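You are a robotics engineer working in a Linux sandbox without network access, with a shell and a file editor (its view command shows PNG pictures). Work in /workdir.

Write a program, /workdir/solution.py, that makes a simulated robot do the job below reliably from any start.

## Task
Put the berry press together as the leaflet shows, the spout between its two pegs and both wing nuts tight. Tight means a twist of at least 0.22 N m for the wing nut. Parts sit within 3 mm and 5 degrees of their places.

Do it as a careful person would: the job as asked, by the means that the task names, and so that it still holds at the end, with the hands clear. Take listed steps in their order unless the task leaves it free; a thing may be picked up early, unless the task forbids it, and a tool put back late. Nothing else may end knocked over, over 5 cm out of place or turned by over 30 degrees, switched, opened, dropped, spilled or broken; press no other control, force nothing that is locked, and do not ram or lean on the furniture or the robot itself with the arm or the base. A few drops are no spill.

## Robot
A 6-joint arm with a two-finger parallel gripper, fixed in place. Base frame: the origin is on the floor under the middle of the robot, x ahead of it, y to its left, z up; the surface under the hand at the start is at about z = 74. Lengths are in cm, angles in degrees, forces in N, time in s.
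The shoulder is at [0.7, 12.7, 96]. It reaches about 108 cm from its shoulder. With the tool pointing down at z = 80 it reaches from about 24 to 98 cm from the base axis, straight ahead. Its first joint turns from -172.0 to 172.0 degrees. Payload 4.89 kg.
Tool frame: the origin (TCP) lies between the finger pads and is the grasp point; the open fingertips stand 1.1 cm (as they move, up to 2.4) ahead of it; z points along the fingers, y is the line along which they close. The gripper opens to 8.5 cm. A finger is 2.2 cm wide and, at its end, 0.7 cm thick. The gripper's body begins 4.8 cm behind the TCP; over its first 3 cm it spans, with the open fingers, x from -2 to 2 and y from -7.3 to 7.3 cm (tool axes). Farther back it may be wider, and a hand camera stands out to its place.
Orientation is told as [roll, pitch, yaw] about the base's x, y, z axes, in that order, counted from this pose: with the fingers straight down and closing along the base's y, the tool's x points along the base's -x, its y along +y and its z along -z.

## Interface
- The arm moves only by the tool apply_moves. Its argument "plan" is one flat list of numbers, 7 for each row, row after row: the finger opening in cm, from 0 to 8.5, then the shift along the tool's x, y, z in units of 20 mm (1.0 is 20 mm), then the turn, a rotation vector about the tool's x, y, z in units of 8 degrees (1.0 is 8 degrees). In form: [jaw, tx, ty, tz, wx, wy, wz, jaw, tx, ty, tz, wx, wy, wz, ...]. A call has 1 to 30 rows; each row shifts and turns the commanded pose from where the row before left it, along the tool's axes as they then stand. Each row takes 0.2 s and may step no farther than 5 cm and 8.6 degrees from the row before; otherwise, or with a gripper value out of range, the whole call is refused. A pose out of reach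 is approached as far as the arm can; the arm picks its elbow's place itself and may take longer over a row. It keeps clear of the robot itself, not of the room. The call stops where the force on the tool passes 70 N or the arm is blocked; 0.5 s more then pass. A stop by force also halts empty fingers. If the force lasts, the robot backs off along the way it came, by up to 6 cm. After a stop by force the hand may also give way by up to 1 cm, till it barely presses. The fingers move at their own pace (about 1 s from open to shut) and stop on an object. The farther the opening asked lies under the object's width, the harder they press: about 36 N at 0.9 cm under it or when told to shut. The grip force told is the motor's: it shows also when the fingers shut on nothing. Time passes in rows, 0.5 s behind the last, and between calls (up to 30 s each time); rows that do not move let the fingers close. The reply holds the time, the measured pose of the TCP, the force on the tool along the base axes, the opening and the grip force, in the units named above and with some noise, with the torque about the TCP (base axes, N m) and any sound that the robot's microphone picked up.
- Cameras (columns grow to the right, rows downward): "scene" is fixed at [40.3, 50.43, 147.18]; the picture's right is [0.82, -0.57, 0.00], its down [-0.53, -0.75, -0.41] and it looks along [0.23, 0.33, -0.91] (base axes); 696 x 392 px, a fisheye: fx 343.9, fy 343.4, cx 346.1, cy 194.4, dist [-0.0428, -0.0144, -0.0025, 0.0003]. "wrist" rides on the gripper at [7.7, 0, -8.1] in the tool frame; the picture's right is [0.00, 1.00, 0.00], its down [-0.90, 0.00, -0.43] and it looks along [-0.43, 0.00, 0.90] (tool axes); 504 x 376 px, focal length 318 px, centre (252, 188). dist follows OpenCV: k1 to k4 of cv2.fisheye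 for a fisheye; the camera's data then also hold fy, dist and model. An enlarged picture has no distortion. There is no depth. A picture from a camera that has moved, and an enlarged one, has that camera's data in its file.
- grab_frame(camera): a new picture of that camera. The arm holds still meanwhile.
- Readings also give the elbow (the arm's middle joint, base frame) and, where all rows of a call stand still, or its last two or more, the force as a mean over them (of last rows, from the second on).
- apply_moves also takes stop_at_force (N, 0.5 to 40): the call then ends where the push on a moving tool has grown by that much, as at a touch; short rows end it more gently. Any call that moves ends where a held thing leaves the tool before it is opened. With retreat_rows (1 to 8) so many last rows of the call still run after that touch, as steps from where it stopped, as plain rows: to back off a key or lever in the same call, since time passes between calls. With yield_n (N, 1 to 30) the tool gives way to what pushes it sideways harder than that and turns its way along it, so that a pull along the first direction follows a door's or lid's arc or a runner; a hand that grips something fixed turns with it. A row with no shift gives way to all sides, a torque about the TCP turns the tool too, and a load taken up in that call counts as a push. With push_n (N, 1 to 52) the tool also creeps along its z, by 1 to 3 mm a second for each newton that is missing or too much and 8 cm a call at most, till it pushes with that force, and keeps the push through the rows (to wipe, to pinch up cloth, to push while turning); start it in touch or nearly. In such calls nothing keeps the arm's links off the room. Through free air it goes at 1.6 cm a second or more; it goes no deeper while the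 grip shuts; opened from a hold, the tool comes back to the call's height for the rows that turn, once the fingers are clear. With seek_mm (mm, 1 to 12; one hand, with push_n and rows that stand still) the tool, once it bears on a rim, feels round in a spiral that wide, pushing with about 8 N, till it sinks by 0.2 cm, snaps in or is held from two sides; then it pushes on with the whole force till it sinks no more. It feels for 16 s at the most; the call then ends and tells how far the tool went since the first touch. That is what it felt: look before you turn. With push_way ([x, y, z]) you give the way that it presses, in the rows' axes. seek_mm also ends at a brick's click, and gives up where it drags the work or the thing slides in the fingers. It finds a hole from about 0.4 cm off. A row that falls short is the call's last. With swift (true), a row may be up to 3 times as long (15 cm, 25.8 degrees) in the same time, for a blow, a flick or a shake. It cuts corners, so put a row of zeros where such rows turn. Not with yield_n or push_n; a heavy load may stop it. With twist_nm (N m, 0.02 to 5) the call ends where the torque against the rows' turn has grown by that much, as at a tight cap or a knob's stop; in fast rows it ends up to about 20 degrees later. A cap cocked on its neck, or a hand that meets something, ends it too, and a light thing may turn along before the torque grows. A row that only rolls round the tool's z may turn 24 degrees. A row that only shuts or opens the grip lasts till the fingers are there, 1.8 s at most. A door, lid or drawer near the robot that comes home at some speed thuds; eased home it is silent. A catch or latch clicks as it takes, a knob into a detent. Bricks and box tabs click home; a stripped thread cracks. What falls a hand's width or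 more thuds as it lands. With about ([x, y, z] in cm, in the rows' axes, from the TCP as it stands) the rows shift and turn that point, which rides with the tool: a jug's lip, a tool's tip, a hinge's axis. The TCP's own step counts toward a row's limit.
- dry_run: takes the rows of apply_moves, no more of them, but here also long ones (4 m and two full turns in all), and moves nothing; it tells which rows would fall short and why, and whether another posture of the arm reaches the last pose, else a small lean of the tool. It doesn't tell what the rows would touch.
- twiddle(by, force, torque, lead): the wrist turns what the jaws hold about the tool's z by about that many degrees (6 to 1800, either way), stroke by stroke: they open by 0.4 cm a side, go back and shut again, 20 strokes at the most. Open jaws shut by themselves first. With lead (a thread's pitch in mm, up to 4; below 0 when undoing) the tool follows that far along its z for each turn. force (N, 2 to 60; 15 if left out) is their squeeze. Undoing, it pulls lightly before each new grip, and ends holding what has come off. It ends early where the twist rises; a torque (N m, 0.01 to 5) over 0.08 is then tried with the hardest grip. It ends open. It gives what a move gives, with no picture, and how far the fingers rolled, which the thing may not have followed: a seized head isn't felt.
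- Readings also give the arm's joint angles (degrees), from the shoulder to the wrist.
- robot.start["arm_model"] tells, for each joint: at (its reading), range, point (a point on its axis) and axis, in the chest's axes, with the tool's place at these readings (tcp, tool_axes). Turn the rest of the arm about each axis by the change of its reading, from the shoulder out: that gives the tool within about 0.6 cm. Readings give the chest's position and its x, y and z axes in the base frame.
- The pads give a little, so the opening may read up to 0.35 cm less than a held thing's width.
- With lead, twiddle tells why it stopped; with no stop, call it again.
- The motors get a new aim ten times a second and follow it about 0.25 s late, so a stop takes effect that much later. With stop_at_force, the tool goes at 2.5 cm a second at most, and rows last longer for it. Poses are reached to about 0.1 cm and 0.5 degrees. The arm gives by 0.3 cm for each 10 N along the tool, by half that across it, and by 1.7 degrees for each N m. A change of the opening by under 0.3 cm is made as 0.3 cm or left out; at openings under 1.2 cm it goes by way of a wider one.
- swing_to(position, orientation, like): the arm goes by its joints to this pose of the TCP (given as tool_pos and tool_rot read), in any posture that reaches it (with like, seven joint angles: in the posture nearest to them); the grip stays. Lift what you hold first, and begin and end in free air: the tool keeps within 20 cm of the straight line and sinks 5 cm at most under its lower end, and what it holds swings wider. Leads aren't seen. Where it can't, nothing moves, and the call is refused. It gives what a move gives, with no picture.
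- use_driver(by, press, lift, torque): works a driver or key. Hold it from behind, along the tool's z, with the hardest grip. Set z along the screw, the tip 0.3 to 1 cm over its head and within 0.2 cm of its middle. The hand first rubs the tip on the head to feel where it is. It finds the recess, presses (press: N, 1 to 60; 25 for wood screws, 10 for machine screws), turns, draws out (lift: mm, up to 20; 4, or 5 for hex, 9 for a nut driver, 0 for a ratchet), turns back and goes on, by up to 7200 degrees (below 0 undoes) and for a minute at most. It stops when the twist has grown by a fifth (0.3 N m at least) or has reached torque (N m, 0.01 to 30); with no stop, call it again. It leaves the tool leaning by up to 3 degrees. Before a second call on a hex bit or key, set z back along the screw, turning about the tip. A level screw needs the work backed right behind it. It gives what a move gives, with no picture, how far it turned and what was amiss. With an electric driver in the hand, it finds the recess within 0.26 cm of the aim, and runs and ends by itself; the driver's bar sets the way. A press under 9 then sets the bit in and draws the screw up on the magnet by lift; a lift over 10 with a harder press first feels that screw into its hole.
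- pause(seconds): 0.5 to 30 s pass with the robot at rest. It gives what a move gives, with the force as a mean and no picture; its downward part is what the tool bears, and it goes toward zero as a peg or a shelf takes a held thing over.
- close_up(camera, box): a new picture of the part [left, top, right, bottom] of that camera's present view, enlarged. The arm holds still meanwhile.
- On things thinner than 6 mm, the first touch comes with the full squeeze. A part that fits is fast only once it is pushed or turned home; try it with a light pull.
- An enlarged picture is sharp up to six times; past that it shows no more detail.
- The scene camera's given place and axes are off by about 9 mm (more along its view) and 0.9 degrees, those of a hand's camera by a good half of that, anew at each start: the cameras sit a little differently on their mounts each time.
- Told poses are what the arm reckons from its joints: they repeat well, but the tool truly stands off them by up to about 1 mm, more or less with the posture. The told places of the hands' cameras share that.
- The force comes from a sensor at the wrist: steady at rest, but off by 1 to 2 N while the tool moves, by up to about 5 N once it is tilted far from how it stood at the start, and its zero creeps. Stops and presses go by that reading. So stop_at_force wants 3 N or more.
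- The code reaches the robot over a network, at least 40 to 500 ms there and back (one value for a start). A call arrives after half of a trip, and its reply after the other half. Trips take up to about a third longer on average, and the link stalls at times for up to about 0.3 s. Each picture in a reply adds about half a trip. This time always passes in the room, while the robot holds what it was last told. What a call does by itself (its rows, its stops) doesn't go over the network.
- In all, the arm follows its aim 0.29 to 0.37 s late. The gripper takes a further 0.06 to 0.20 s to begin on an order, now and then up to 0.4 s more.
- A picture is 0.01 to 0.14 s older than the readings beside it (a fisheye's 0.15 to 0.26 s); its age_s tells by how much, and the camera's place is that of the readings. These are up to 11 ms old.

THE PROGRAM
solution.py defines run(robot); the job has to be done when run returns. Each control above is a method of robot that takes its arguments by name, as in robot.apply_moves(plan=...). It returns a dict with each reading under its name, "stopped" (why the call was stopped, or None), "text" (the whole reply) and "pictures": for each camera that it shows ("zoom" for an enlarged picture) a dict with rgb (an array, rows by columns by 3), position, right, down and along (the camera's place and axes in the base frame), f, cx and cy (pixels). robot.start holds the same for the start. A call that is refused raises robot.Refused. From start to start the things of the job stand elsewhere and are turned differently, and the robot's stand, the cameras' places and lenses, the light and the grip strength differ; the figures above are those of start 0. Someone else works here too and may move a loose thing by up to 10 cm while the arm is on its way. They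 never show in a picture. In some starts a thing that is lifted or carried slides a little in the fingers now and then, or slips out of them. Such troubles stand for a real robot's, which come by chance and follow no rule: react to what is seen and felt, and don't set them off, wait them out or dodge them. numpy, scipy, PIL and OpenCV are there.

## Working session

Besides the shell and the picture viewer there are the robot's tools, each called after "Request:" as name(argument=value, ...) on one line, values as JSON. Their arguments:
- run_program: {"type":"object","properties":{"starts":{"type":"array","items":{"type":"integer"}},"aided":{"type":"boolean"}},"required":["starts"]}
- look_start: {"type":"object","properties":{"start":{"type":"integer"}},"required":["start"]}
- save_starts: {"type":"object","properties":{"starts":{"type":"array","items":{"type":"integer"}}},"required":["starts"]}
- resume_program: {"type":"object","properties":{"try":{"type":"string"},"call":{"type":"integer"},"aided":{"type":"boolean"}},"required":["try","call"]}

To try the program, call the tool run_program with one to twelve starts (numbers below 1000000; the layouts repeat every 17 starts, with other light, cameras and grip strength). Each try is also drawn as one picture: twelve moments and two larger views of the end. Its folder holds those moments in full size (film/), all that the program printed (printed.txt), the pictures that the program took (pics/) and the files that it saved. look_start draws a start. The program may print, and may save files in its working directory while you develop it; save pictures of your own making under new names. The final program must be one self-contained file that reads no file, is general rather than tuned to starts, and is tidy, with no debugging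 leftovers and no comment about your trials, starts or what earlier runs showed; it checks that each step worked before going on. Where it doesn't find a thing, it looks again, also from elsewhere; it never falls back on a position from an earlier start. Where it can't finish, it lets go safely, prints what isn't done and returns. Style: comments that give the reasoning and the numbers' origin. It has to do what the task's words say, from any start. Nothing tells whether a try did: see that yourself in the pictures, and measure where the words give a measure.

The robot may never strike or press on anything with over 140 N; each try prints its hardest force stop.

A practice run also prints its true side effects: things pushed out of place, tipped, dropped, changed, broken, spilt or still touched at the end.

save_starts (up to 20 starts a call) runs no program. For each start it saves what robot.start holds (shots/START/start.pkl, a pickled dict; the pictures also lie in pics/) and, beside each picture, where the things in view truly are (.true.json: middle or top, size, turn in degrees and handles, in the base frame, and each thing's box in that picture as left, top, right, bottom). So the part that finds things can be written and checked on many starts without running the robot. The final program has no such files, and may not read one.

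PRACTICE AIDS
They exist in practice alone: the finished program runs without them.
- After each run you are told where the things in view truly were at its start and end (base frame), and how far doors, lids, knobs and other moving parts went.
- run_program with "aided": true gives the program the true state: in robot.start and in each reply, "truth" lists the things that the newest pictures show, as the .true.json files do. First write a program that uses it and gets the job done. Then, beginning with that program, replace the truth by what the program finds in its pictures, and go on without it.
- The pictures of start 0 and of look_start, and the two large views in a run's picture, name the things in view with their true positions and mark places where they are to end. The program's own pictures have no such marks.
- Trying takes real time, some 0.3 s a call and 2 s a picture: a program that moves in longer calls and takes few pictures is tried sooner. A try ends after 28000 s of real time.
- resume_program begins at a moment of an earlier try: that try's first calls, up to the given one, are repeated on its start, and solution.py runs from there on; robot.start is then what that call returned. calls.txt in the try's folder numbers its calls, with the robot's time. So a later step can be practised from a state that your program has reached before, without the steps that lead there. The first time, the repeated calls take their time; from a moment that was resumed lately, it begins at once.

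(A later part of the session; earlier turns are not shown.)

```bash
cd /workdir && cat src/3_arm.py src/4_eye.py
```

```text
# ---------------------------------------------------------------------------------------------
# The arm
# ---------------------------------------------------------------------------------------------

CAMERA_AT = np.array([7.7, 0.0, -8.1])        # in the tool frame, from the robot's description
CAMERA_WAY = unit(np.array([-0.43, 0.0, 0.90]))
ROLL_LIMIT = 171.0                            # the last joint ends at 175 degrees
TRAVEL_MARGIN = 1.5                           # room kept round everything on the way


def fingertip(opening):
    """How far the fingertips stand ahead of the TCP; found by touching the table."""
    return np.interp(opening, [0, 2.6, 5, 7, 8.5], [2.46, 2.42, 2.14, 1.66, 1.13])


def hand_balls(opening):
    """Fingers, links, body and camera as rows of x, y, z and radius in the tool frame."""
    half, tip = opening / 2, fingertip(opening)
    side = [(x, half + 0.35, tip - 0.35, 0.35) for x in (-0.8, 0, 0.8)]
    side += [(x, half + 0.7, tip - back, 0.7) for x in (-0.5, 0.5) for back in (1.2, 2.3, 3.4)]
    side += [(0, half + 1.3, tip - 5.0, 1.5), (0, 2.9 + 0.5 * half, -4.6, 1.9),
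             (0, 4.3 + 0.25 * half, -7.0, 2.1)]
    middle = [(0, 0, -7, 2.4), (0, 0, -10.5, 4.3), (0, 0, -14, 4.3), (0, 0, -17.5, 4.5),
              (-4, 0, -12, 2.5), (5.5, 0, -12, 2.2)]
    side += [(x, 0.75, z, 1.15) for x, z in ((7.35, -8.5), (8.7, -9.1), (8, -9.8), (9.35, -10.5))]
    return np.array(side + [(x, -y, z, r) for x, y, z, r in side] + middle)


def finger_solids(opening):
    """What the fingers hide from the camera, a little enlarged."""
    half, tip = opening / 2, fingertip(opening)
    shape = Shape()
    for s in (1, -1):
        shape.solid(rectangle(1.3, 0.9, 0, s * (half + 0.75)), tip - 4, tip + 0.2)
        shape.solid(rectangle(2.1, 4.0, 0, s * (half + 3.85)), -7.5, tip - 3.3)
    return shape


class Linkage:
    """Closed-form inverse kinematics of the six joints, with lengths from robot.start."""

    def __init__(self, start):
        model = start['arm_model']
        points = np.array(model['point']) + start['chest position']
        across = np.array(model['axis'][1])
        self.root = points[0]
        self.upper_side, self.fore_side, self.wrist_side = (points[[1, 3, 5]] - self.root) @ across
        self.upper = norm(np.cross(points[3] - points[1], across))
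        self.fore = norm(np.cross(points[4] - points[3], across))
        self.wrist = abs((points[6] - points[5]) @ model['axis'][5])
        self.hand = (model['tcp'] - np.array(model['point'][5])) @ model['axis'][6]

    def heading(self, pose):
        """The first joint's angle for a pose of the tool."""
        out = place(pose) - self.hand * pose[:3, 2] - self.root
        return bearing(out) - np.degrees(np.arcsin(min(1, self.wrist_side / norm(out[:2]))))

    def solve(self, pose):
        """The last joint's angle, the spare reach and balls round the links; None out of reach."""
        wrist = place(pose) - self.hand * pose[:3, 2]
        ahead = along(self.heading(pose))
        left = np.cross(UP, ahead)
        spoke = unit(np.cross(pose[:3, 2], left))
        roll = np.degrees(np.arctan2(pose[:3, 1] @ spoke, -pose[:3, 0] @ spoke))
        end = wrist - self.wrist * spoke - self.root
        x, z = end @ ahead, end[2]
        span = np.hypot(x, z)
        spare = self.upper + self.fore - span
        if spare < 0.5 or x < 10:
            return None
        rise = np.arctan2(z, x) + np.arccos((self.upper ** 2 + span ** 2 - self.fore ** 2)
                                            / (2 * self.upper * span))
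        if rise > np.radians(112):            # leaning back further, the elbow meets the body
            return None
        elbow = self.root + self.upper * (np.cos(rise) * ahead + np.sin(rise) * UP)
        fore_end = self.root + x * ahead + z * UP
        links = [(self.root + self.upper_side * left, elbow + self.upper_side * left, 8),
                 (elbow + self.fore_side * left, fore_end + self.fore_side * left, 10),
                 (fore_end, fore_end + self.wrist_side * left, 3),
                 (fore_end + self.wrist_side * left, wrist, 3)]
        centres = np.vstack([np.linspace(a, b, count) for a, b, count in links])
        return roll, spare, np.c_[centres, np.full(len(centres), 6.8)]    # the links' thickness


class Arm:
    """Moves the tool. Rows are steps from the commanded pose, so that pose is tracked here."""

    def __init__(self, robot, things):
        self.robot, self.things = robot, things
        self.linkage = Linkage(robot.start)
        self.reading = robot.start
        self.aim = self.pose
        self.jaw = 8.5
        self.held, self.hold, self.width = None, None, 0.0    # hold: its pose in the tool frame

    @property
    def pose(self):
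        roll, pitch, yaw = self.reading['tool_rot']
        return flat(*self.reading['tool_pos'], yaw) @ turn(EY * pitch) @ turn(EX * roll) @ DOWN

    @property
    def gap(self):
        return self.reading['finger_gap']

    @property
    def roll(self):
        return self.reading['joint angles'][-1]

    def note(self, reading):
        """Takes in a reply, and notices when the held thing has gone."""
        self.reading = reading
        if self.held is None:
            return
        if self.gap < self.width - 0.45 or 'left the tool' in (reading['stopped'] or ''):
            name, self.held, self.aim = self.held.name, None, self.pose
            raise Setback(f'the {name} slipped out of the fingers')
        self.held.pose = self.pose @ self.hold

    # ----- plain moves

    def line(self, start, goal, step, angle, ease=False):
        """Poses along a straight line, turning the way that the last joint allows."""
        def split(pose):
            axis = np.cross(-UP, pose[:3, 2])
            lean = unit(axis) * np.degrees(np.arctan2(norm(axis), -pose[2, 2]))
            middle = self.linkage.heading(pose)
            yaw = middle + wrap(yaw_of(turn(-lean) @ pose @ DOWN) - middle)
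            return np.r_[place(pose), lean, yaw]

        a, b = split(start), split(goal)
        size = max(norm(b[:3] - a[:3]) / step, norm(b[3:] - a[3:]) / angle, 1e-3)
        count = int(np.ceil(1.6 * size + 1 if ease else size))
        shares = np.arange(1, count + 1) / count
        if ease:                              # the arm lags its aim: stop at corners, not cut them
            shares = (1 - np.cos(np.pi * shares)) / 2
        return [shift(c[:3]) @ turn(c[3:6]) @ turn(UP * c[6]) @ DOWN
                for c in a + np.outer(shares, b - a)]

    def rows(self, path):
        steps = [inv(a) @ b for a, b in zip([self.aim] + path, path)]
        return [float(v) for s in steps for v in (self.jaw, *place(s) / 2, *rotvec(s) / 8)]

    def follow(self, path, **stops):
        """Runs a path; tells whether one of the stops that were asked for ended it."""
        for first in range(0, len(path), 30):
            part = path[first:first + 30]
            reading = self.robot.apply_moves(plan=self.rows(part), **stops)
            self.aim = part[-1]
            self.note(reading)
            if reading['stopped'] or 'out of reach' in reading['text']:
                self.aim = self.pose
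                if stops and 'asked' in (reading['stopped'] or ''):
                    return True
                raise Setback(f"the arm stopped short ({reading['stopped'] or 'out of reach'})")
        return False

    def move(self, goal, step=4.4):
        self.follow(self.line(self.aim, goal, step, 7.8, ease=True))

    def rise(self, height, step=2.0):
        self.move(shift(UP * height) @ self.aim, step)

    def settle(self, goal, within=0.05):
        """Moves to the goal and takes out what the joints' friction leaves of the way."""
        if not np.allclose(goal, self.aim):
            self.move(goal, 2.0)
        for _ in range(3):
            miss = place(goal) - place(self.pose)
            twist = rotvec(goal @ inv(self.pose))
            if norm(miss) < within and norm(twist) < 5 * within:
                break
            self.follow([at(place(self.aim) + miss, turn(twist) @ self.aim)])
            self.aim = goal

    def touch(self, goal, force, step=0.3):
        """Goes slowly towards the goal; tells whether it met something on the way.

        The force reading can jump as the tool starts, so a stop far from the goal is tried again.
        """
        for _ in range(2):
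            met = self.follow(self.line(self.aim, goal, step, 2.0), stop_at_force=force)
            if not met or norm(place(goal) - place(self.pose)) < 0.6:
                break
        return met

    def twist(self, angle, pitch, step, **stops):
        """Rolls about the tool's axis, clockwise from above, and follows a thread down."""
        shares = np.linspace(0, angle, int(np.ceil(abs(angle) / step)) + 1)[1:]
        return self.follow([self.aim @ flat(0, 0, pitch * a / 360, a) for a in shares], **stops)

    def rest(self):
        """A reading whose forces are means, taken after they have settled."""
        self.note(self.robot.pause(seconds=1.5))
        return self.reading

    def grip(self, opening):
        self.jaw = opening
        self.follow([self.aim])

    def let_go(self, opening):
        self.held = None
        self.grip(opening)

    # ----- moves that keep clear of the things

    def obstacles(self, skip=(), floor=TABLE):
        table = np.array([[0, 0, 1, -floor]])
        return Solids([table] + [solid for thing in self.things for solid in thing.planes()
                                 if thing is not self.held and thing not in skip])

    def room(self, pose, obstacles, opening, cargo=None):
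        """The least distance of arm, hand and cargo from the obstacles; -inf out of reach."""
        solved = self.linkage.solve(pose)
        if solved is None or abs(solved[0]) > ROLL_LIMIT:
            return -np.inf
        hand = hand_balls(opening)
        if cargo is not None:
            hand = np.vstack([hand, cargo])
        balls = np.vstack([solved[2], np.c_[moved(pose, hand[:, :3]), hand[:, 3]]])
        if (balls[:, 2] - balls[:, 3]).min() < TABLE - 0.1:
            return -np.inf
        return (obstacles.distance(balls[:, :3]) - balls[:, 3]).min()

    def ease(self, pose):
        """0 to 1: how far a pose is from the end of the reach (6 cm) and of the roll (25 deg)."""
        roll, spare, _ = self.linkage.solve(pose)
        return min(1, spare / 6, (ROLL_LIMIT - abs(roll)) / 25)

    def cargo(self):
        if self.held is None:
            return None
        points = moved(self.hold, self.held.shape.edges[::2, :3])
        return np.c_[points, np.full(len(points), 0.1)]

    def routes(self, goal):
        """Lists of corners from here to the goal, shortest first: straight, or up and over."""
        def above(pose, height, back):
            inward = -unit(place(pose) * [1, 1, 0])
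            return at(np.r_[place(pose)[:2], max(height, pose[2, 3])] + inward * back, pose)

        found = [[goal]]
        heights = np.arange(min(self.aim[2, 3], goal[2, 3]), TABLE + 48, 3.0)
        for height, back1, back2 in product(heights, (0, 7, 16, -7), (0, 7, 16, -7)):
            up, down = above(self.aim, height, back1), above(goal, height, back2)
            if self.linkage.solve(up) is None or self.linkage.solve(down) is None:
                continue
            found.append([up, down, goal])
            if back1 == back2 or 0 in (back1, back2):
                halfway = self.line(up, down, 1e3, 1e3, ease=True)[0]
                for radius in (46, 60):       # round the front of the press, or clear of the body
                    way = along((bearing(place(up)) + bearing(place(down))) / 2) * radius
                    found.append([up, at(way + UP * halfway[2, 3], halfway), down, goal])

        def length(corners):
            points = np.array([place(pose) for pose in [self.aim] + corners])
            return norm(np.diff(points, axis=0)).sum() + 3 * len(corners)
        return sorted(found, key=length)

    def travel(self, goal, step=4.4):
        """Goes to the goal by the shortest of the routes that is clear of all known things."""
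        obstacles, cargo = self.obstacles(), self.cargo()
        opening = max(self.gap, self.jaw)
        near_start = min(TRAVEL_MARGIN, self.room(self.aim, obstacles, opening, cargo) - 0.15)
        near_goal = min(TRAVEL_MARGIN, self.room(goal, obstacles, opening, cargo) - 0.15)
        if not np.isfinite(near_goal):
            raise NoWay('a pose is out of reach')
        known = {}

        def clear(a, b):
            key = (a.tobytes(), b.tobytes())
            if key not in known:
                margin = min(near_start if a is self.aim else TRAVEL_MARGIN,
                             near_goal if b is goal else TRAVEL_MARGIN)
                poses = self.line(a, b, 1.5, 6.0)
                known[key] = all(self.room(pose, obstacles, opening, cargo) >= margin
                                 for pose in poses[::5] + poses)
            return known[key]

        for corners in self.routes(goal):
            legs = [(a, b) for a, b in zip([self.aim] + corners, corners)
                    if not np.allclose(a, b, atol=1e-3)]
            if not all(clear(a, b) for a, b in legs):
                continue
            path = [pose for a, b in legs for pose in self.line(a, b, step, 7.8, ease=True)]
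            sparse = path[::-(len(path) // 30 + 1)][::-1]
            if not path or 'fall short' not in self.robot.dry_run(plan=self.rows(sparse))['text']:
                self.follow(path)
                return
        raise NoWay('there is no clear way for the arm')


def viewing_pose(target, distance, yaw, lean=0.0):
    """The tool pose that has the target in the middle of the part of the picture that the
    fingers leave free, which lies 12 degrees over the camera's axis."""
    pose = tool_pose(0, 0, 0, yaw, lean)
    way = moved(pose @ turn(EY * 12), CAMERA_WAY)
    return at(target - way * distance - moved(pose, CAMERA_AT), pose)


# ---------------------------------------------------------------------------------------------
# Seeing
# ---------------------------------------------------------------------------------------------

def ramp(values, low, high):
    return np.clip((values - low) / (high - low), 0, 1)


def lookup(image, pixels, outside=0.0):
    pixels = pixels.astype(np.float32)
    return cv2.remap(image, pixels[..., 0], pixels[..., 1], cv2.INTER_LINEAR,
                     borderValue=outside)


class View:
    """A picture of the wrist camera, with the told poses of camera and tool."""

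    def __init__(self, picture, tool, opening):
        self.image = picture['rgb'].astype(np.float32)
        self.size = np.array(self.image.shape[1::-1])
        self.focal, self.centre = picture['f'], np.array([picture['cx'], picture['cy']]) - 0.5
        u, _, vt = np.linalg.svd(np.c_[picture['right'], picture['down'], picture['along']])
        self.told = shift(picture['position'])
< truncated lines 323-337 >
...f them, near (0.7, 0.15).
        """
        if self.colours is None:
            logs = np.log(cv2.GaussianBlur(self.image, (0, 0), 0.7) + 8)
            a, b, light = logs[..., 0] - logs[..., 1], logs[..., 1] - logs[..., 2], logs[..., 1]
            grey = (np.abs(a) < 0.2) & (np.abs(b) < 0.2) & (light > 4)
            if grey.mean() > 0.2:
                a, b = a - np.median(a[grey]), b - np.median(b[grey])
            self.colours = {
                'green': ramp(b - a, 0.25, 0.5) * ramp(-a, 0.08, 0.2),
                'wood': (ramp(a + b, 0.25, 0.45) * ramp(b - 0.35 * a, 0, 0.08)
                         * ramp(a, 0.05, 0.15) * ramp(b, 0.9, 0.7)),
                'brass': ramp(b, 0.45, 0.8),
                'blue': ramp(-b, 0.1, 0.35),
                'white': ramp(light, 4.6, 5.55) * ramp(np.hypot(a, b), 0.3, 0.1)}
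        return self.colours[name]

    def open_part(self, mount):
        """1 where the fingers are not in the picture."""
        mask = np.ones(self.image.shape[:2], np.float32)
        for corners in self.fingers.shape.corners:
            pixels = self.project(moved(self.tool, corners), mount).astype(np.int32)
            cv2.fillConvexPoly(mask, cv2.convexHull(pixels), 0)
        return mask


class Eye:
    def __init__(self, arm):
        self.arm, self.things = arm, arm.things
        self.mount = np.eye(4)                # from the camera's told pose to its true one
        self.random = np.random.default_rng(0)
        self.wide = None

    def snap(self):
        self.wide = self.view_of(self.arm.robot.grab_frame(camera='wrist'), 'wrist')
        return self.wide

    def zoom(self, points, margin=1.0):
        """A picture of the points, enlarged as far as they allow."""
        wide = self.wide                      # any earlier picture tells how the camera sits
        points = moved(wide.tool @ inv(self.arm.pose), points)
        pixels = wide.project(points, self.mount)
        pad = margin * wide.focal / np.median(norm(points - place(wide.told)))
        low, high = (np.clip(p, 0, wide.size) for p in (pixels.min(0) - pad, pixels.max(0) + pad))
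        share = max(((high - low) / wide.size).max(), 1 / 6)     # sharp up to six times
        if share > 0.85:
            return self.snap()
        corner = np.clip((low + high - share * wide.size) / 2, 0, (1 - share) * wide.size)
        box = [int(v) for v in (*corner, *(corner + share * wide.size))]
        return self.view_of(self.arm.robot.close_up(camera='wrist', box=box), 'zoom')

    def view_of(self, reply, name):
        return View(reply['pictures'][name], self.arm.pose, self.arm.gap)

    # ----- rough places, by colour

    def search(self, views, pattern, middle, reach, count=1):
        """The best places for a pattern on the table within reach of the middle.

        Each layer of the pattern is compared with a level cut through the room at its height,
        as the views show it on average. So what lies higher or lower than the part, such as
        a table's legs, is smeared and scores badly. Gives pairs of a score and a pose.
        """
        size = max(np.abs(points).max() for _, _, points, _ in pattern.layers)
        cell = max(0.35, size / 32)
        half, ticks = int(size * 1.42 / cell) + 1, np.arange(-reach - size, reach + size, cell)
        x, y = np.meshgrid(middle[0] + ticks, middle[1] + ticks)
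        masks, cuts = [view.open_part(self.mount) for view in views], {}
        for colour, height in {layer[:2] for layer in pattern.layers}:
            grid, total, seen = np.dstack([x, y, 0 * x + TABLE + height]), 0, 0
            for view, mask in zip(views, masks):
                pixels = view.project(grid, self.mount)
                total = total + lookup(view.colour(colour) * mask, pixels)
                seen = seen + lookup(mask, pixels)
            cuts[colour, height] = (total + 0.03) / (seen + 0.1)    # unseen counts as 0.3
        scores = []
        for yaw in pattern.yaws:
            kernels = {key: np.zeros((2 * half + 1,) * 2, np.float32) for key in cuts}
            for colour, height, points, weight in pattern.layers:
                cells = np.round(points @ turn(UP * yaw)[:2, :2].T / cell).astype(int) + half
                np.add.at(kernels[colour, height], tuple(cells.T[::-1]), weight / len(points))
            scores.append(sum(cv2.filter2D(cuts[key], -1, kernels[key]) for key in cuts))
        best, yaws = np.max(scores, 0), np.argmax(scores, 0)
        best[(np.hypot(x - middle[0], y - middle[1]) > reach) | (np.hypot(x, y) > 125)] = -1
        found = []
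        for _ in range(count):
            k = np.unravel_index(best.argmax(), best.shape)
            found.append((best[k], flat(x[k], y[k], TABLE, pattern.yaws[yaws[k]])))
            best[np.hypot(x - x[k], y - y[k]) < size] = -1
        return found

    # ----- exact poses, by edges

    def edge_marks(self, view, thing, others, reach):
        """Looks across each edge point of the thing that is in sight, for steps in the picture.

        Gives the points, the directions looked along, and for each point the distances (cm)
        and the clearness (0 to 1) of the four best steps, and how exact such a distance is.
        """
        eye, edges = place(view.told @ self.mount), thing.shape.edges
        sharp = moved(thing.pose, edges[:, :3])
        way, face1, face2 = (edges[:, k:k + 3] @ thing.pose[:3, :3].T for k in (3, 6, 9))
        sight, faces = unit(eye - sharp), face1 + face2
        across = unit(np.cross(way, sight))
        across[(across * faces).sum(1) < 0] *= -1
        front1, front2, rod = (face1 * sight).sum(1), (face2 * sight).sum(1), norm(faces) < 0.1
        crease = (edges[:, 13] > 0) & (front1 > 0) & (front2 > 0)
        points = sharp + edges[:, 12:13] * (np.where(crease[:, None], unit(faces), across) - faces)
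        shown = rod | crease | (front1 * front2 < 0)
        pixels = view.project(points, self.mount)
        shown &= ((pixels > 5) & (pixels < view.size - 6)).all(1)
        shown &= np.abs((way * sight).sum(1)) < 0.98
        shown &= ~Solids(thing.planes()).hide(np.where(rod[:, None], points, sharp), eye, 0.03)
        shown &= ~Solids(others + view.fingers.planes()).hide(points + 0.3 * sight, eye, -0.05)
        points, across, way, pixels = points[shown], across[shown], way[shown], pixels[shown]
        if len(points) == 0:
            return points, across, np.zeros((0, 4)), np.zeros((0, 4)), np.zeros((0, 1))

        tangent = unit(view.project(points + 0.01 * way, self.mount) - pixels)
        normal = tangent[:, ::-1] * [-1, 1]
        scale = ((view.project(points + 0.01 * across, self.mount) - pixels) * normal).sum(1) * 100
        steps = np.arange(-(n := int(2 * reach * np.median(np.abs(scale))) + 8), n + 1) / 2
        lines = pixels[:, None] + steps[:, None] * normal[:, None]
        profile = np.mean([lookup(view.image, lines + k * tangent[:, None], (np.nan,) * 3)
                           for k in (-2, -1, 0, 1, 2)], 0)
        slope = np.nan_to_num(norm(gaussian_filter1d(profile, 1.6, axis=1, order=1)))
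        peaks = np.where(slope >= maximum_filter1d(slope, 5, axis=1), slope, 0)
        peaks[:, [0, 1, -2, -1]] = 0
        rows, best = np.arange(len(points))[:, None], np.argsort(-peaks, 1)[:, :4]
        best = np.clip(best, 1, len(steps) - 2)
        left, top, right = (slope[rows, best + k] for k in (-1, 0, 1))
        offsets = steps[best] + 0.25 * (left - right) / np.minimum(left - 2 * top + right, -1e-6)
        contrast = peaks[rows, best] / (np.nan_to_num(profile.mean(2))[rows, best] + 40)
        scale = scale[:, None]
        return (points, across, offsets / scale, ramp(contrast, 0.008, 0.04),
                np.hypot(0.03, 0.45 / scale))

    def fit(self, views, group, spread, frame=None, mount_spread=(0,) * 6):
        """Moves a group of things as one till their edges lie on those in the views.

        spread tells how far off the pose may be, in shifts along and turns about the axes of
        frame (level ones at the first thing's foot if left out); with mount_spread the camera's
        mount is fitted too. Gives the share of the edges in sight that were found.
        """
        frame = shift(place(group[0].pose)) if frame is None else frame
        spread = np.r_[spread, mount_spread] * np.tile(np.repeat([1, np.pi / 180], 3), 2)
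        others = [[solid for other in self.things if other is not thing for solid in other.planes()]
                  for thing in group]
        lever = np.percentile(norm(group[0].points() - place(frame)), 80)
        reach = max(spread[:3]) + lever * max(spread[3:6]) + max(spread[6:9]) + 40 * max(spread[9:])
        total = np.zeros(12)                  # in units of the spread
        for stage, window in enumerate((reach, min(reach, 0.25), 0.12)):
            found = []
            for view, (thing, hiding) in product(views, zip(group, others)):
                points, across, *marks = self.edge_marks(view, thing, hiding, window)
                camera = view.told @ self.mount
                slopes = [sign * v @ axes[:3, :3] for sign, axes in ((1, frame), (-1, camera))
                          for v in (across, np.cross(points - place(axes), across))]
                found.append([np.hstack(slopes) * spread, *marks])
            found = [np.vstack(column) for column in zip(*found)]
            if len(found[0]) < 12:
                return 0.0
            change, agree = self.best_change(*found, total, window, stage == 0)
            total += change
            change = change * spread
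            step = frame @ shift(change[:3]) @ turn(np.degrees(change[3:6])) @ inv(frame)
            carry(group, step @ group[0].pose)
            self.mount = self.mount @ shift(change[6:9]) @ turn(np.degrees(change[9:]))
        return agree.mean()

    def best_fit(self, views, group, starts, spread, frame=None):
        """Fits from several poses of the first thing, and the best result once more, closely.

        A highlight beside an edge can pass for it, so staying near the first pose gets a bonus.
        """
        carry(group, starts[0])
        results = [(self.fit(views, group, np.array(spread) / 3, frame) + 0.05, group[0].pose)]
        for start in starts:
            carry(group, start)
            results.append((self.fit(views, group, spread, frame), group[0].pose))
        carry(group, max(results, key=lambda result: result[0])[1])
        return self.fit(views, group, np.array(spread) / 3, frame)

    def best_change(self, slopes, offsets, clear, exact, total, window, widely):
        """The change that puts most points on a clear step: the best of many guesses, each
        improved by least squares with ever less patience for points that lie off."""
        def match(changes, width):
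            misses = offsets - (changes @ slopes.T)[..., None]
            return misses, clear * np.exp(-0.5 * (misses / width) ** 2)

        guesses = np.zeros((1, 12))
        if widely:
            tried = self.random.uniform(-1, 1, (2000, 12))
            scores = np.concatenate([match(part, np.hypot(window / 8, exact))[1].max(2).sum(1)
                                     for part in np.split(tried, 20)])
            guesses = np.vstack([guesses, tried[np.argsort(-scores)[:11]]])
        for slack in window / 4 * 0.65 ** np.arange(10):
            width = np.hypot(slack, exact)
            misses, weights = match(guesses, width)
            nearest = weights.argmax(2)[..., None]
            misses, weights = (np.take_along_axis(v, nearest, 2)[..., 0] for v in (misses, weights))
            weighted = slopes.T * weights[:, None] / (3 * width.T) ** 2   # neighbours err alike
            pull = weighted @ misses[..., None] - 4 * (total + guesses)[..., None]
            guesses = guesses + np.linalg.solve(weighted @ slopes + 4 * np.eye(12), pull)[..., 0]
        agree = match(guesses, 1.5 * exact)[1].max(2)
        best = agree.sum(1).argmax()
        return guesses[best], agree[best]


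class Pattern:
    """Where a part shows its colour (positive weights) and where not, at some heights.

    The search tries the yaws. Colour leaves some doubt, so the edges are then fitted from
    each of the variants, which are poses of the part in the pattern's frame.
    """

    def __init__(self, yaws, variants, *layers):
        self.yaws, self.variants = list(yaws), variants
        self.layers = [(colour, height, np.array(points), weight)
                       for colour, height, points, weight in layers]


def turns(period=360, step=360):
    return [turn(UP * yaw) for yaw in range(0, period, step)]


def ring(*radii):
    return [along(a)[:2] * r for r in radii for a in np.arange(0, 360, 20 / max(r, 1))]


def patch(half_x, half_y, x=0.0, y=0.0):
    return list(product(x + np.linspace(-half_x, half_x, int(4 * half_x) + 2),
                        y + np.linspace(-half_y, half_y, int(4 * half_y) + 2)))


def border(half_x, half_y):
    return [p for p in patch(half_x, half_y) if abs(p[0]) > half_x - 0.6 or abs(p[1]) > half_y - 0.6]


PATTERNS = {
    BASE: [Pattern(range(0, 180, 4), turns(), ('green', 1.6, patch(12.2, 9.2), 0.5),
                   ('green', 1.6, border(12.2, 9.2), 0.5), ('green', 1.6, border(14, 11), -1))],
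    PAN: [Pattern([0], turns(360, 15), ('blue', 2.85, ring(8.03), 4),      # thin, so it shows faintly
                  ('blue', 2.85, ring(6.8, 9.2), -4))],
    HOOP: [Pattern([0], turns(45, 9), ('green', 1.5, ring(5.8, 6.3), 1),
                   ('green', 1.5, ring(2, 4), -0.5), ('green', 1.5, ring(8), -0.5))],
    RAM: [Pattern([0], turns(), ('wood', 1.0, ring(2, 3.5, 4.5), 0.6),
                  ('wood', 1.0, ring(6, 6.5), -1), ('wood', 6.0, ring(0.5, 1.2), 0.2),
                  ('wood', 11.0, ring(0.5, 1.2), 0.2))],
    BEAM: [Pattern(range(0, 180, 3), [shift(EX * x) for x in (-2.4, -1.2, 0, 1.2, 2.4)],
                   ('wood', 1.1, patch(12.2, 1.6), 1), ('wood', 1.1, border(13.8, 3.2), -1))],
    NUT: [Pattern(range(0, 180, 12), turns(180, 20), ('brass', 0.8, ring(0.8), 0.75),
                  ('brass', 1.6, patch(0.4, 0, 1.7) + patch(0.4, 0, -1.7), 0.5),
                  ('brass', 0.8, ring(3.5), -1.25))],
    HOLDER: [Pattern(range(0, 180, 4), turns(), ('wood', 0.8, patch(9.2, 5.7), 0.5),
                     ('wood', 0.8, border(9.2, 5.7), 0.5), ('wood', 0.8, border(10.8, 7.3), -1))],
    STAVE: [],
    LEAFLET: [Pattern(range(0, 360, 4), turns(),    # a white card with three dark drawings
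                      ('white', 4.6, [p for x in (-18, 0, 18) for p in patch(2.5, 0.5, x, 2.3)], 0.6),
                      ('white', 4.6, patch(2.5, 0.5, -10, 2.3) + patch(3, 0.5, 10, 2.3), -0.6),
                      ('white', 4.6, patch(0.6, 0.5, -23, 2.3) + patch(0.6, 0.5, 23, 2.3), -0.2),
                      ('white', 19, patch(0.6, 0.3, -19.8, 9.6) + patch(0.6, 0.3, 19.8, 9.6), 0.4),
                      ('white', 19, [(-15.3, 9.6), (-23, 9.6), (23, 9.6)], -0.3))],
}
```

```bash
cd /workdir && sed -n 14,45p src/4_eye.py && cat src/5_scene.py
```

```text
class View:
    """A picture of the wrist camera, with the told poses of camera and tool."""

    def __init__(self, picture, tool, opening):
        self.image = picture['rgb'].astype(np.float32)
        self.size = np.array(self.image.shape[1::-1])
        self.focal, self.centre = picture['f'], np.array([picture['cx'], picture['cy']]) - 0.5
        u, _, vt = np.linalg.svd(np.c_[picture['right'], picture['down'], picture['along']])
        self.told = shift(picture['position'])
        self.told[:3, :3] = u @ vt
        self.tool = tool
        self.fingers = Thing('fingers', finger_solids(opening), tool)
        self.colours = None

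    def project(self, points, mount):
        local = moved(inv(self.told @ mount), points)
        return local[..., :2] / np.maximum(local[..., 2:], 0.1) * self.focal + self.centre

    def colour(self, name):
        """How much each pixel looks like a material, judged against the grey of the table.

        In the logs of red/green and green/blue, the paint lies near (-0.4, 0.3), the wood near
        (0.35, 0.35), brass near (0.4, 1.0), the pan's rim near (-0.1, -0.5), and the red wall,
        which must count as none of them, near (0.7, 0.15).
        """
        if self.colours is None:
            logs = np.log(cv2.GaussianBlur(self.image, (0, 0), 0.7) + 8)
            a, b, light = logs[..., 0] - logs[..., 1], logs[..., 1] - logs[..., 2], logs[..., 1]
            grey = (np.abs(a) < 0.2) & (np.abs(b) < 0.2) & (light > 4)
            if grey.mean() > 0.2:
                a, b = a - np.median(a[grey]), b - np.median(b[grey])
# ---------------------------------------------------------------------------------------------
# Finding the things
# ---------------------------------------------------------------------------------------------

LIKELY = 0.35                                 # colour score; a part gives 0.5 to 0.9
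SURE = 0.68                                   # share of edges found; a right fit gives about 0.9
MOVED_BY = 13.0                               # someone may move a thing by 10 cm


class Scene:
    """What is where, and the ways of looking that keep it known."""

    def __init__(self, arm):
        self.arm, self.things, self.eye = arm, arm.things, Eye(arm)
        self.base = self.holder = None
        self.press, self.stock = [], []       # the base and what is on it; staves in the holder
        self.seen = []                        # things that had a close look since the last setback
        self.spots = []                       # where parts lay at first: surely on the table

    def all_of(self, shape):
        return [thing for thing in self.things if thing.shape is shape]

    def forget(self, part):
        """The part is no longer known to be anywhere."""
        for group in (self.press, self.stock, self.seen):
            if part in group:
                group.remove(part)

    def survey(self, offset=0):
        """Pictures of all the table in reach, from two arcs over everything that stands there."""
        arm, views = self.arm, []
        if self.things:
            arm.travel(tool_pose(*(along(self.bearing) * 48)[:2], TABLE + 44, self.bearing))
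        else:
            arm.move(at(place(arm.aim) * [1, 1, 0] + UP * (TABLE + 41), arm.aim))
        arm.grip(8.5)                         # the hand is empty, and wide fingers hide least
        bearings = np.arange(-75, 76, 30) * (-1 if self.bearing > 0 else 1) + offset
        for radius, height, lean, arc in ((48, 44, 0, bearings), (66, 42, 18, bearings[::-1])):
            for angle in arc:
                try:
                    arm.travel(tool_pose(*(along(angle) * radius)[:2], TABLE + height, angle, lean))
                except NoWay:
                    continue                  # the neighbouring pictures overlap this one
                views.append(self.eye.snap())
        return views

    @property
    def bearing(self):
        return bearing(place(self.arm.aim))

    def discover(self):
        """Finds every part roughly, learns how the camera sits, and then finds them better."""
        wanted = [('base', BASE, 1), ('pan', PAN, 1), ('stave holder', HOLDER, 1),
                  ('hoop', HOOP, 1), ('ram', RAM, 1), ('beam', BEAM, 1), ('wing nut', NUT, 2),
                  ('leaflet', LEAFLET, 1)]
        views = []
        for offset in (0, 15):
            views += self.survey(offset)
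            found = [(score, Thing(name, shape, pose)) for name, shape, count in wanted
                     for score, pose in self.eye.search(views, PATTERNS[shape][0], [35, 0], 95, count)]
            missing = [thing.name for score, thing in found if score < LIKELY]
            if not missing:
                break
        if 'base' in missing or 'stave holder' in missing:
            raise Setback('not found: ' + ', '.join(missing))
        self.things[:] = [thing for _, thing in found]
        self.base, self.holder = self.all_of(BASE) + self.all_of(HOLDER)
        self.press = [self.base]
        self.stock = [Thing('stave', STAVE, self.holder.pose @ slot) for slot in HOLDER_SLOTS]
        self.things += self.stock
        self.calibrate(views)
        for _, thing in found[1:]:
            near = sorted(views, key=lambda view: norm(place(view.tool) - place(thing.pose)))[:5]
            self.fit_on_table(near, thing, thing.pose, PATTERNS[thing.shape][0], 1.5)
        self.seen = [self.base]
        self.spots = [thing.pose for score, thing in found
                      if score > LIKELY and thing.shape in (PAN, HOOP, RAM, BEAM)]

    def calibrate(self, survey):
        """Seen from all round, the base tells its own pose and that of the camera on its mount.
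        The survey, which has it off the middle of the picture, tells the camera's roll."""
        base, eye, views = self.base, self.eye, []
        for distance, side, lean in ((42, 0, 20), (38, -60, -10), (42, -130, 15), (34, 0, -10),
                                     (38, 60, 15), (42, 130, -10)):
            self.face([base], distance, side, lean)
            views.append(eye.zoom(base.points(), 2.0))
        eye.fit(views + survey, [base], (1.2, 1.2, 0, 0, 0, 3), None, (0.8, 0.8, 1, 0.8, 0.8, 0.8))
        if eye.fit(views + survey, [base], (0.2, 0.2, 0, 0, 0, 0.5), None, (0.3,) * 6) < 0.42:
            raise Setback('the base does not look as it should')

        def paint_at_pegs(pose):              # the pegs are bare metal, and not placed evenly
            pegs = moved(pose, [[(x, y, PLATE_TOP + z) for x, y in PEGS] for z in (0.4, 0.8, 1.2)])
            return sum(lookup(view.colour('green'), view.project(pegs, eye.mount), 0.5).sum()
                       for view in views)
        base.pose = min((base.pose @ half for half in turns(360, 180)), key=paint_at_pegs)

    def face(self, group, distance=38, side=0, lean=5):
        """Brings the camera to where it sees the things best, near the asked side and lean."""
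        points = np.vstack([thing.points() for thing in group])
        middle = (points.min(0) + points.max(0)) / 2
        obstacles, hiding = self.arm.obstacles(), self.arm.obstacles(skip=group)
        options = []
        for farther, aside, tipped in product((0, 6), (0, 30, -30, 60, -60), (0, 12, -12, 24, 36)):
            pose = viewing_pose(middle, distance + farther, bearing(middle) + side + aside,
                                lean + tipped)
            if self.arm.room(pose, obstacles, 8.5, self.arm.cargo()) > 2:
                hidden = hiding.hide(points[::4] + 0.3 * UP, moved(pose, CAMERA_AT), 0).mean()
                options.append((3 * hidden + farther / 10 + abs(aside) / 60 + abs(tipped) / 40, pose))
        for _, pose in sorted(options, key=lambda option: option[0])[:5]:
            try:
                self.arm.travel(pose)
            except NoWay:
                continue
            if self.arm.held is None and self.arm.jaw < 8.5:
                self.arm.grip(8.5)
            return
        raise Setback(f'the camera finds no place to see the {group[0].name} from')

    def group_of(self, thing):
        if thing is self.holder:
            return [thing] + self.stock
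        return self.press if thing is self.base else [thing]

    def fit_on_table(self, views, thing, pose, pattern, reach=0.8):
        yaw = np.degrees(1.2 * reach / np.percentile(norm(thing.shape.edges[:, :2]), 80))
        return self.eye.best_fit(views, self.group_of(thing), [pose @ v for v in pattern.variants],
                                 (reach, reach, 0, 0, 0, min(yaw, 14)))

    def candidates(self, views, thing, middle, reach):
        """Places where the colours hint at the thing, best first, but not those of its twins."""
        twins = [other for other in self.all_of(thing.shape) if other is not thing]
        found = [(score, pose, pattern) for pattern in PATTERNS[thing.shape]
                 for score, pose in self.eye.search(views, pattern, middle, reach, 2)
                 if score > LIKELY and all(norm((twin.middle() - place(pose))[:2]) > 2 for twin in twins)]
        return sorted(found, key=lambda candidate: -candidate[0])[:3]

    def find(self, thing):
        subject = self.holder if thing in self.stock else thing
        if subject not in self.seen:
            self.locate(subject)
            self.seen.append(subject)

    def locate(self, thing):
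        """Finds a thing on the table exactly: where it was, from several sides, then anywhere."""
        group = self.group_of(thing)
        carry(group, shift(UP * (TABLE - thing.corners()[:, 2].min())) @ thing.pose)
        last = thing.pose
        for side in (0, 60, -60, None, 0, 60):
            if side is None:
                for _, pose, pattern in self.candidates(self.survey(15), thing, [35, 0], 95)[:1]:
                    carry(group, pose @ pattern.variants[0])
                    last = thing.pose
                continue
            self.face(group, 38, side)
            for _, pose, pattern in self.candidates([self.eye.snap()], thing, thing.middle(), MOVED_BY):
                if thing is self.base:        # it looks the same turned round, but wasn't turned
                    pose = min((pose @ half for half in turns(360, 180)),
                               key=lambda option: norm(rotvec(option @ inv(last))))
                carry(group, pose @ pattern.variants[0])
                if norm((thing.pose - last)[:2, 3]) > 5:
                    self.face(group, 38, side)
                outline = []
                for variant in pattern.variants:
                    carry(group, pose @ variant)
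                    outline += [member.points() for member in group]
                if self.fit_on_table([self.eye.zoom(np.vstack(outline))], thing, pose, pattern) > SURE:
                    return
            carry(group, last)
        raise Setback(f'the {thing.name} is not to be found')

    def track(self, views, bearer):
        """Fits the base, the pan or the holder anew, and moves all that goes with it: it may
        have been pushed, and each posture of the arm errs in its own way."""
        before = bearer.pose
        support = self.eye.best_fit(views, [bearer], [before], (0.45, 0.45, 0.15, 0, 0, 1.5))
        after, bearer.pose = bearer.pose, before
        if support > 0.6:
            group = self.press if bearer in self.press else self.group_of(bearer)
            carry(sorted(group, key=lambda thing: thing is not bearer), after)
        return support > 0.35

    def fit_held(self, views):
        """Fits the held part. Flat pads let it slide along them and swivel between them."""
        arm, thing = self.arm, self.arm.held
        starts = [arm.pose @ shift(UP * slid) @ arm.hold for slid in (0, 0.6, 1.2, 1.8)]
        support = self.eye.best_fit(views, [thing], starts, (0.6, 0.35, 0.5, 3, 6, 1.5), arm.pose)
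        if support > 0.55:
            arm.hold = inv(arm.pose) @ thing.pose
        thing.pose = arm.pose @ arm.hold
        return support > 0.55

    def inspect(self, parts, distance=30):
        """Looks at parts on the press from two sides and from straight above; gives the views."""
        views = []
        for side, lean in ((-50, 15), (50, 15), (0, -13)):
            self.face(parts, distance, side, lean)
            views.append(self.eye.zoom(np.vstack([part.points() for part in parts]), 3.0))
        if not self.track(views, self.base):
            raise Setback('the press is not where it was')
        return views

    def measure(self, views, part, starts=()):
        """Fits a part on the press; tells whether it is there. A stave can only lean."""
        before = part.pose
        if part.shape is STAVE:
            spread, frame = (0.15, 0.1, 0.05, 5, 1, 1), part.pose
        else:
            spread, frame = (0.5, 0.5, 0.5, 3, 3, 3), shift(part.middle())
        if self.eye.best_fit(views, [part], [before, *starts], spread, frame) > 0.5:
            return True
        part.pose = before
        return False
```

```bash
cd /workdir && sed -n 1,270p src/6_job.py
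```

```text
# ---------------------------------------------------------------------------------------------
# Holding and placing
# ---------------------------------------------------------------------------------------------

ATTEMPTS = 6
NEAR, LEVEL = 0.25, 4.0                       # the task's 3 mm and 5 degrees, less the eye's error
HOVER = 6.0                                   # height over a grip from which it is checked
PITCH = 0.15                                  # of the rods' thread
THREAD_START = 19.9                           # over the table: a nut slides down the rod so far
TIGHT = 0.42                                  # N m at rest; the task's 0.22 plus the sensor's noise


class Grip:
    """A way to hold a part: the tool's pose in the part's frame, and the finger openings.

    tip is where the middle of the fingertips' edge goes when the tool is upright. A leaning
    tool is raised and put ahead, so that the lower corner of that edge takes its place.
    """

    def __init__(self, tip, yaw, lean, width, before, after, squeeze=0.0, cost=0.0, cant=np.eye(4)):
        slant = np.sin(np.radians(lean))
        tip = np.array(tip) + along(yaw) * 1.3 * slant + UP * 1.1 * abs(slant)
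        self.pose = shift(tip) @ cant @ tool_pose(0, 0, 0, yaw, lean) @ shift(-UP * fingertip(width))
        self.width, self.before, self.after, self.squeeze = width, before, after, squeeze
        self.cost = cost + abs(lean) / 30


def leans(most):
    return range(-most, most + 1, 15)


GRIPS = {
    # One finger deep in a stave's pocket and one outside: the rim alone gives too little hold.
    # Canted, the fingers bear where the pan's weight presses. Two grips lie aside, to miss a peg.
    PAN: [Grip(along(a) * 7.4 + along(a + 90) * aside + UP * 1.1, a + side, lean, 2.12, 2.5, 2.5,
               cost=abs(aside) / 4 + abs(lean) / 8, cant=turn(along(a + 90) * 8))
          for a, aside in ((0, 0), (45, 0), (90, 0), (135, 0), (180, 0), (225, 0.5), (315, -0.5))
          for side in (90, -90) for lean in (0, 8, -8, 16, -16)],
    # By the faces, or by the edges where a rod leaves no room for a finger.
    STAVE: [Grip(UP * 8.6, yaw, lean, 1.0, 2.6, 1.8) for yaw in (0, 180) for lean in leans(15)]
    + [Grip(UP * 8.7, yaw, lean, 3.8, 4.8, 4.6, cost=0.3) for yaw in (90, 270) for lean in leans(15)],
    # From within: the backs of the wide open fingers just bear on the lip, and it hangs level.
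    HOOP: [Grip(UP * 1.3, yaw, lean, 8.48, 7.0, 7.0, squeeze=8.5)
           for yaw in range(0, 360, 45) for lean in leans(15)],
    RAM: [Grip(UP * 9.35, yaw, lean, 3.2, 5.5, 4.5) for yaw in range(0, 360, 30) for lean in leans(30)],
    # Off its middle, so that the camera sees one of the holes.
    BEAM: [Grip(UP * 0.4 - along(yaw) * 4, yaw, lean, 3.6, 5.5, 5.0)
           for yaw in (0, 180) for lean in leans(30)],
    # By the hub, with the wings between the fingers; or by the wing tips.
    NUT: [Grip(UP * 0.38, yaw + off, lean, 2.16, 3.8, 3.8, cost=abs(off) / 50)
          for yaw in (0, 180) for off in (0, 22, -22) for lean in leans(45)]
    + [Grip(UP * 0.9, yaw, lean, 4.9, 6.2, 6.0, cost=1.0) for yaw in (90, 270) for lean in leans(45)],
}


def top_of(part):
    """The way from which a part is approached: along its axis, unless it has fallen over."""
    return part.pose[:3, 2] if tilt_of(part.pose) < 40 else UP


class Seat:
    """Where a part goes: poses that are all as good, in the frame of the thing that bears it.

    entry is how far over its seat the part first meets something, and slack how much higher
    than its seat it may come to a stop. The fingers may come close to the things in brushed.
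    """

    def __init__(self, bearer, poses, entry, force, slack=0.25, brushed=()):
        self.bearer, self.poses, self.entry = bearer, poses, entry
        self.force, self.slack, self.brushed = force, slack, list(brushed)

    def pose(self, index=0, height=0.0):
        return shift(UP * height) @ self.bearer.pose @ self.poses[index]

    def nearest(self, part):
        return min(map(self.pose, range(len(self.poses))),
                   key=lambda pose: norm(rotvec(part.pose @ inv(pose))))

    def miss(self, part):
        """How far the part's middle is from its place, and by what angle it leans."""
        middle = part.middle()
        return norm(moved(self.nearest(part) @ inv(part.pose), middle) - middle), tilt_of(part.pose)


Choice = namedtuple('Choice', 'score grip index')


class Hand:
    """Takes parts and puts them down."""

    def __init__(self, scene):
        self.scene, self.arm, self.eye = scene, scene.arm, scene.eye
        self.grip = None                      # the one in use
        self.failures = []                    # grips that went wrong; others are tried first

    def ease(self, poses, obstacles, opening):
        """How comfortably the hand fits at these poses: up to 2, and below 0 if it doesn't."""
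        room = min(self.arm.room(pose, obstacles, opening) for pose in poses)
        return min(room, 1) + min(map(self.arm.ease, poses)) if room > 0.05 else -np.inf

    def roomiest(self, options, skip, opening):
        """Of some lists of poses, the one that leaves the hand most room."""
        obstacles = self.arm.obstacles(skip)
        scores = [self.ease(poses, obstacles, opening) for poses in options]
        if max(scores) < 0:
            raise Setback('there is no room for the hand')
        return options[np.argmax(scores)]

    def choose(self, part, seat):
        """The grip and the index of the seat's pose that leave most room at both ends."""
        obstacles = self.arm.obstacles([part], floor=0)
        at_seat = self.arm.obstacles([part] + seat.brushed, floor=0)
        best, held = Choice(-np.inf, None, None), self.arm.held is part
        for grip in [self.grip] if held else GRIPS[part.shape]:
            poses = [shift(top_of(part) * height) @ part.pose @ grip.pose for height in (0, HOVER)]
            taking = 0 if held else self.ease(poses, obstacles, grip.before)
            taking -= grip.cost + 0.5 * self.failures.count(grip)
            for index in range(len(seat.poses)):
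                if taking + 2 > best.score:
                    poses = [seat.pose(index, height) @ grip.pose for height in (0, seat.entry + 2)]
                    score = taking + self.ease(poses, at_seat, max(grip.after, grip.width))
                    if score > best.score:
                        best = Choice(score, grip, index)
        return best if best.grip else None

    def take(self, part, grip):
        arm, way = self.arm, top_of(part)
        arm.travel(shift(way * HOVER) @ part.pose @ grip.pose)
        arm.grip(grip.before)
        if self.eye.best_fit([self.eye.zoom(part.points())], [part], [part.pose],
                             (0.5, 0.5, 0, 0, 0, 0 if part.shape is RAM else 4)) < 0.6:
            raise Setback(f'the {part.name} is not where it was')
        self.grip, grasp = grip, part.pose @ grip.pose
        arm.settle(shift(way * 3) @ grasp)
        if not arm.touch(grasp, 7, 0.3):
            arm.settle(grasp, 0.08)
        short = (place(arm.pose) - place(grasp)) @ way
        if short > 0.3:
            raise Setback(f'the fingers met something over the {part.name}')
        arm.grip(grip.squeeze)
        if abs(arm.gap - grip.width) > 0.35:
            arm.grip(grip.before)
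            raise Setback(f'the fingers missed the {part.name}')
        arm.held, arm.hold = part, inv(shift(way * short) @ grasp) @ part.pose
        arm.width = arm.gap
        self.scene.forget(part)
        arm.rise(4.0, 1.2)

    def aim_at(self, seat, index):
        """Hovers over the seat, and looks at it and at the part until the two are in line."""
        arm, scene, part = self.arm, self.scene, self.arm.held
        for look in range(4):
            goal = seat.pose(index, seat.entry + 1.5) @ inv(arm.hold)
            if look == 0 or norm(place(goal) - place(arm.aim)) > 1.5:
                arm.travel(goal, 3.0)
            else:
                arm.move(goal, 1.0)
            wide = self.eye.snap()
            if not scene.fit_held([self.eye.zoom(part.points(), 1.5)]):
                raise Setback(f'the {part.name} does not hang in the fingers as it should')
            if not scene.track([wide], seat.bearer):
                raise Setback(f'the {seat.bearer.name} is not where it was')
            wanted = moved(seat.pose(index, seat.entry + 1.5), part.shape.edges[:, :3])
            if norm(part.points() - wanted).max() < 0.45:
                return
        raise Setback(f'the {part.name} does not come in line with its place')

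    def put(self, seat, index):
        """Lowers the held part into its seat, by feel, and lets go only when it is down."""
        arm, part = self.arm, self.arm.held
        for _ in range(3):
            self.aim_at(seat, index)
            arm.settle(seat.pose(index, seat.entry + 0.4) @ inv(arm.hold))
            arm.touch(seat.pose(index, -0.35) @ inv(arm.hold), seat.force)
            short = part.pose[2, 3] - seat.pose(index)[2, 3]
            if short < seat.slack:
                part.pose = seat.pose(index)
                return self.release()
            print(f'The {part.name} stopped {short:.1f} cm short of its place.')
            arm.rise(seat.entry + 1.5 - short, 1.0)
        raise Setback(f'the {part.name} does not go in')

    def release(self):
        self.arm.let_go(self.grip.after)
        self.grip = None
        self.arm.rise(4.0, 1.5)

    def free_slots(self):
        holder, taken = self.scene.holder, [place(stave.pose) for stave in self.scene.stock]
        slots = [slot @ half for slot in HOLDER_SLOTS for half in turns(360, 180)
                 if all(norm(place(holder.pose @ slot) - other) > 2 for other in taken)]
        return Seat(holder, slots, 2.1, 6)

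    def free_spots(self, part):
        """The places where parts have lain that are free for this one, nearest first."""
        obstacles = self.arm.obstacles([part], floor=0)
        poses = [spot @ t for spot in self.scene.spots for t in turns(360, 30)
                 if obstacles.distance(moved(spot @ t, part.shape.edges[:, :3])).min() > 2]
        poses.sort(key=lambda pose: norm(place(pose) - place(part.pose)))
        return Seat(Thing('table', Shape(), np.eye(4)), poses, 2.0, 6)

    def park(self, spots):
        """Sets the held part down upright: a stave in the holder if it can, else on a spot."""
        arm, part = self.arm, self.arm.held
        if part.shape is STAVE and (choice := self.choose(part, slots := self.free_slots())):
            try:
                self.put(slots, choice.index)
                return self.scene.stock.insert(0, part)
            except Setback:
                if arm.held is None:
                    raise
                self.withdraw()
        choice = self.choose(part, spots)
        if choice is None:
            raise Setback(f'there is no free place for the {part.name}')
        arm.travel(spots.pose(choice.index, 4.0) @ inv(arm.hold), 3.0)
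        arm.touch(spots.pose(choice.index, -0.5) @ inv(arm.hold), spots.force)
        self.release()

    def make_handy(self, part, seat):
        """Sets a part that lies awkwardly where it can be taken on to its seat with ease."""
        spots, lying, scores = self.free_spots(part), part.pose, []
        for part.pose in spots.poses:
            choice = self.choose(part, seat)
            scores.append(choice.score if choice else -np.inf)
        part.pose = lying
        spots.poses = [pose for pose, score in zip(spots.poses, scores) if score > max(scores) - 1]
        choice = self.choose(part, self.free_slots() if part.shape is STAVE else spots)
        if choice is None:
            raise Setback(f'there is no way to hold the {part.name}')
        self.take(part, choice.grip)
        self.park(spots)

    def withdraw(self):
        """Goes straight up till the hand, and what it holds, are clear of everything."""
        arm = self.arm
        for _ in range(5):
            room = arm.room(arm.aim, arm.obstacles(), max(arm.jaw, arm.gap), arm.cargo())
            if room > TRAVEL_MARGIN or arm.linkage.solve(shift(UP * 3) @ arm.aim) is None:
                return
            arm.rise(3.0, 1.5)

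    def recover(self):
        """After a setback: takes the hand up, empties it, and trusts no earlier look."""
        self.failures.append(self.grip)
        self.scene.seen.clear()
        self.withdraw()
        if self.arm.held is not None:
            self.park(self.free_spots(self.arm.held))
        self.grip = None

    def bring(self, part, seat):
        """Brings a part to its seat on the press, unless it is there already."""
        scene = self.scene
        scene.find(scene.base)
        if part in scene.press:
            return
        if part.shape is STAVE:
            scene.find(scene.holder)
        scene.find(part)
        if self.choose(part, seat) is None:
            self.make_handy(part, seat)
            scene.find(part)
        choice = self.choose(part, seat)
        if choice is None:
            raise Setback(f'there is no way to bring the {part.name} to its place')
        self.take(part, choice.grip)
        self.put(seat, choice.index)
        scene.press.append(part)
```

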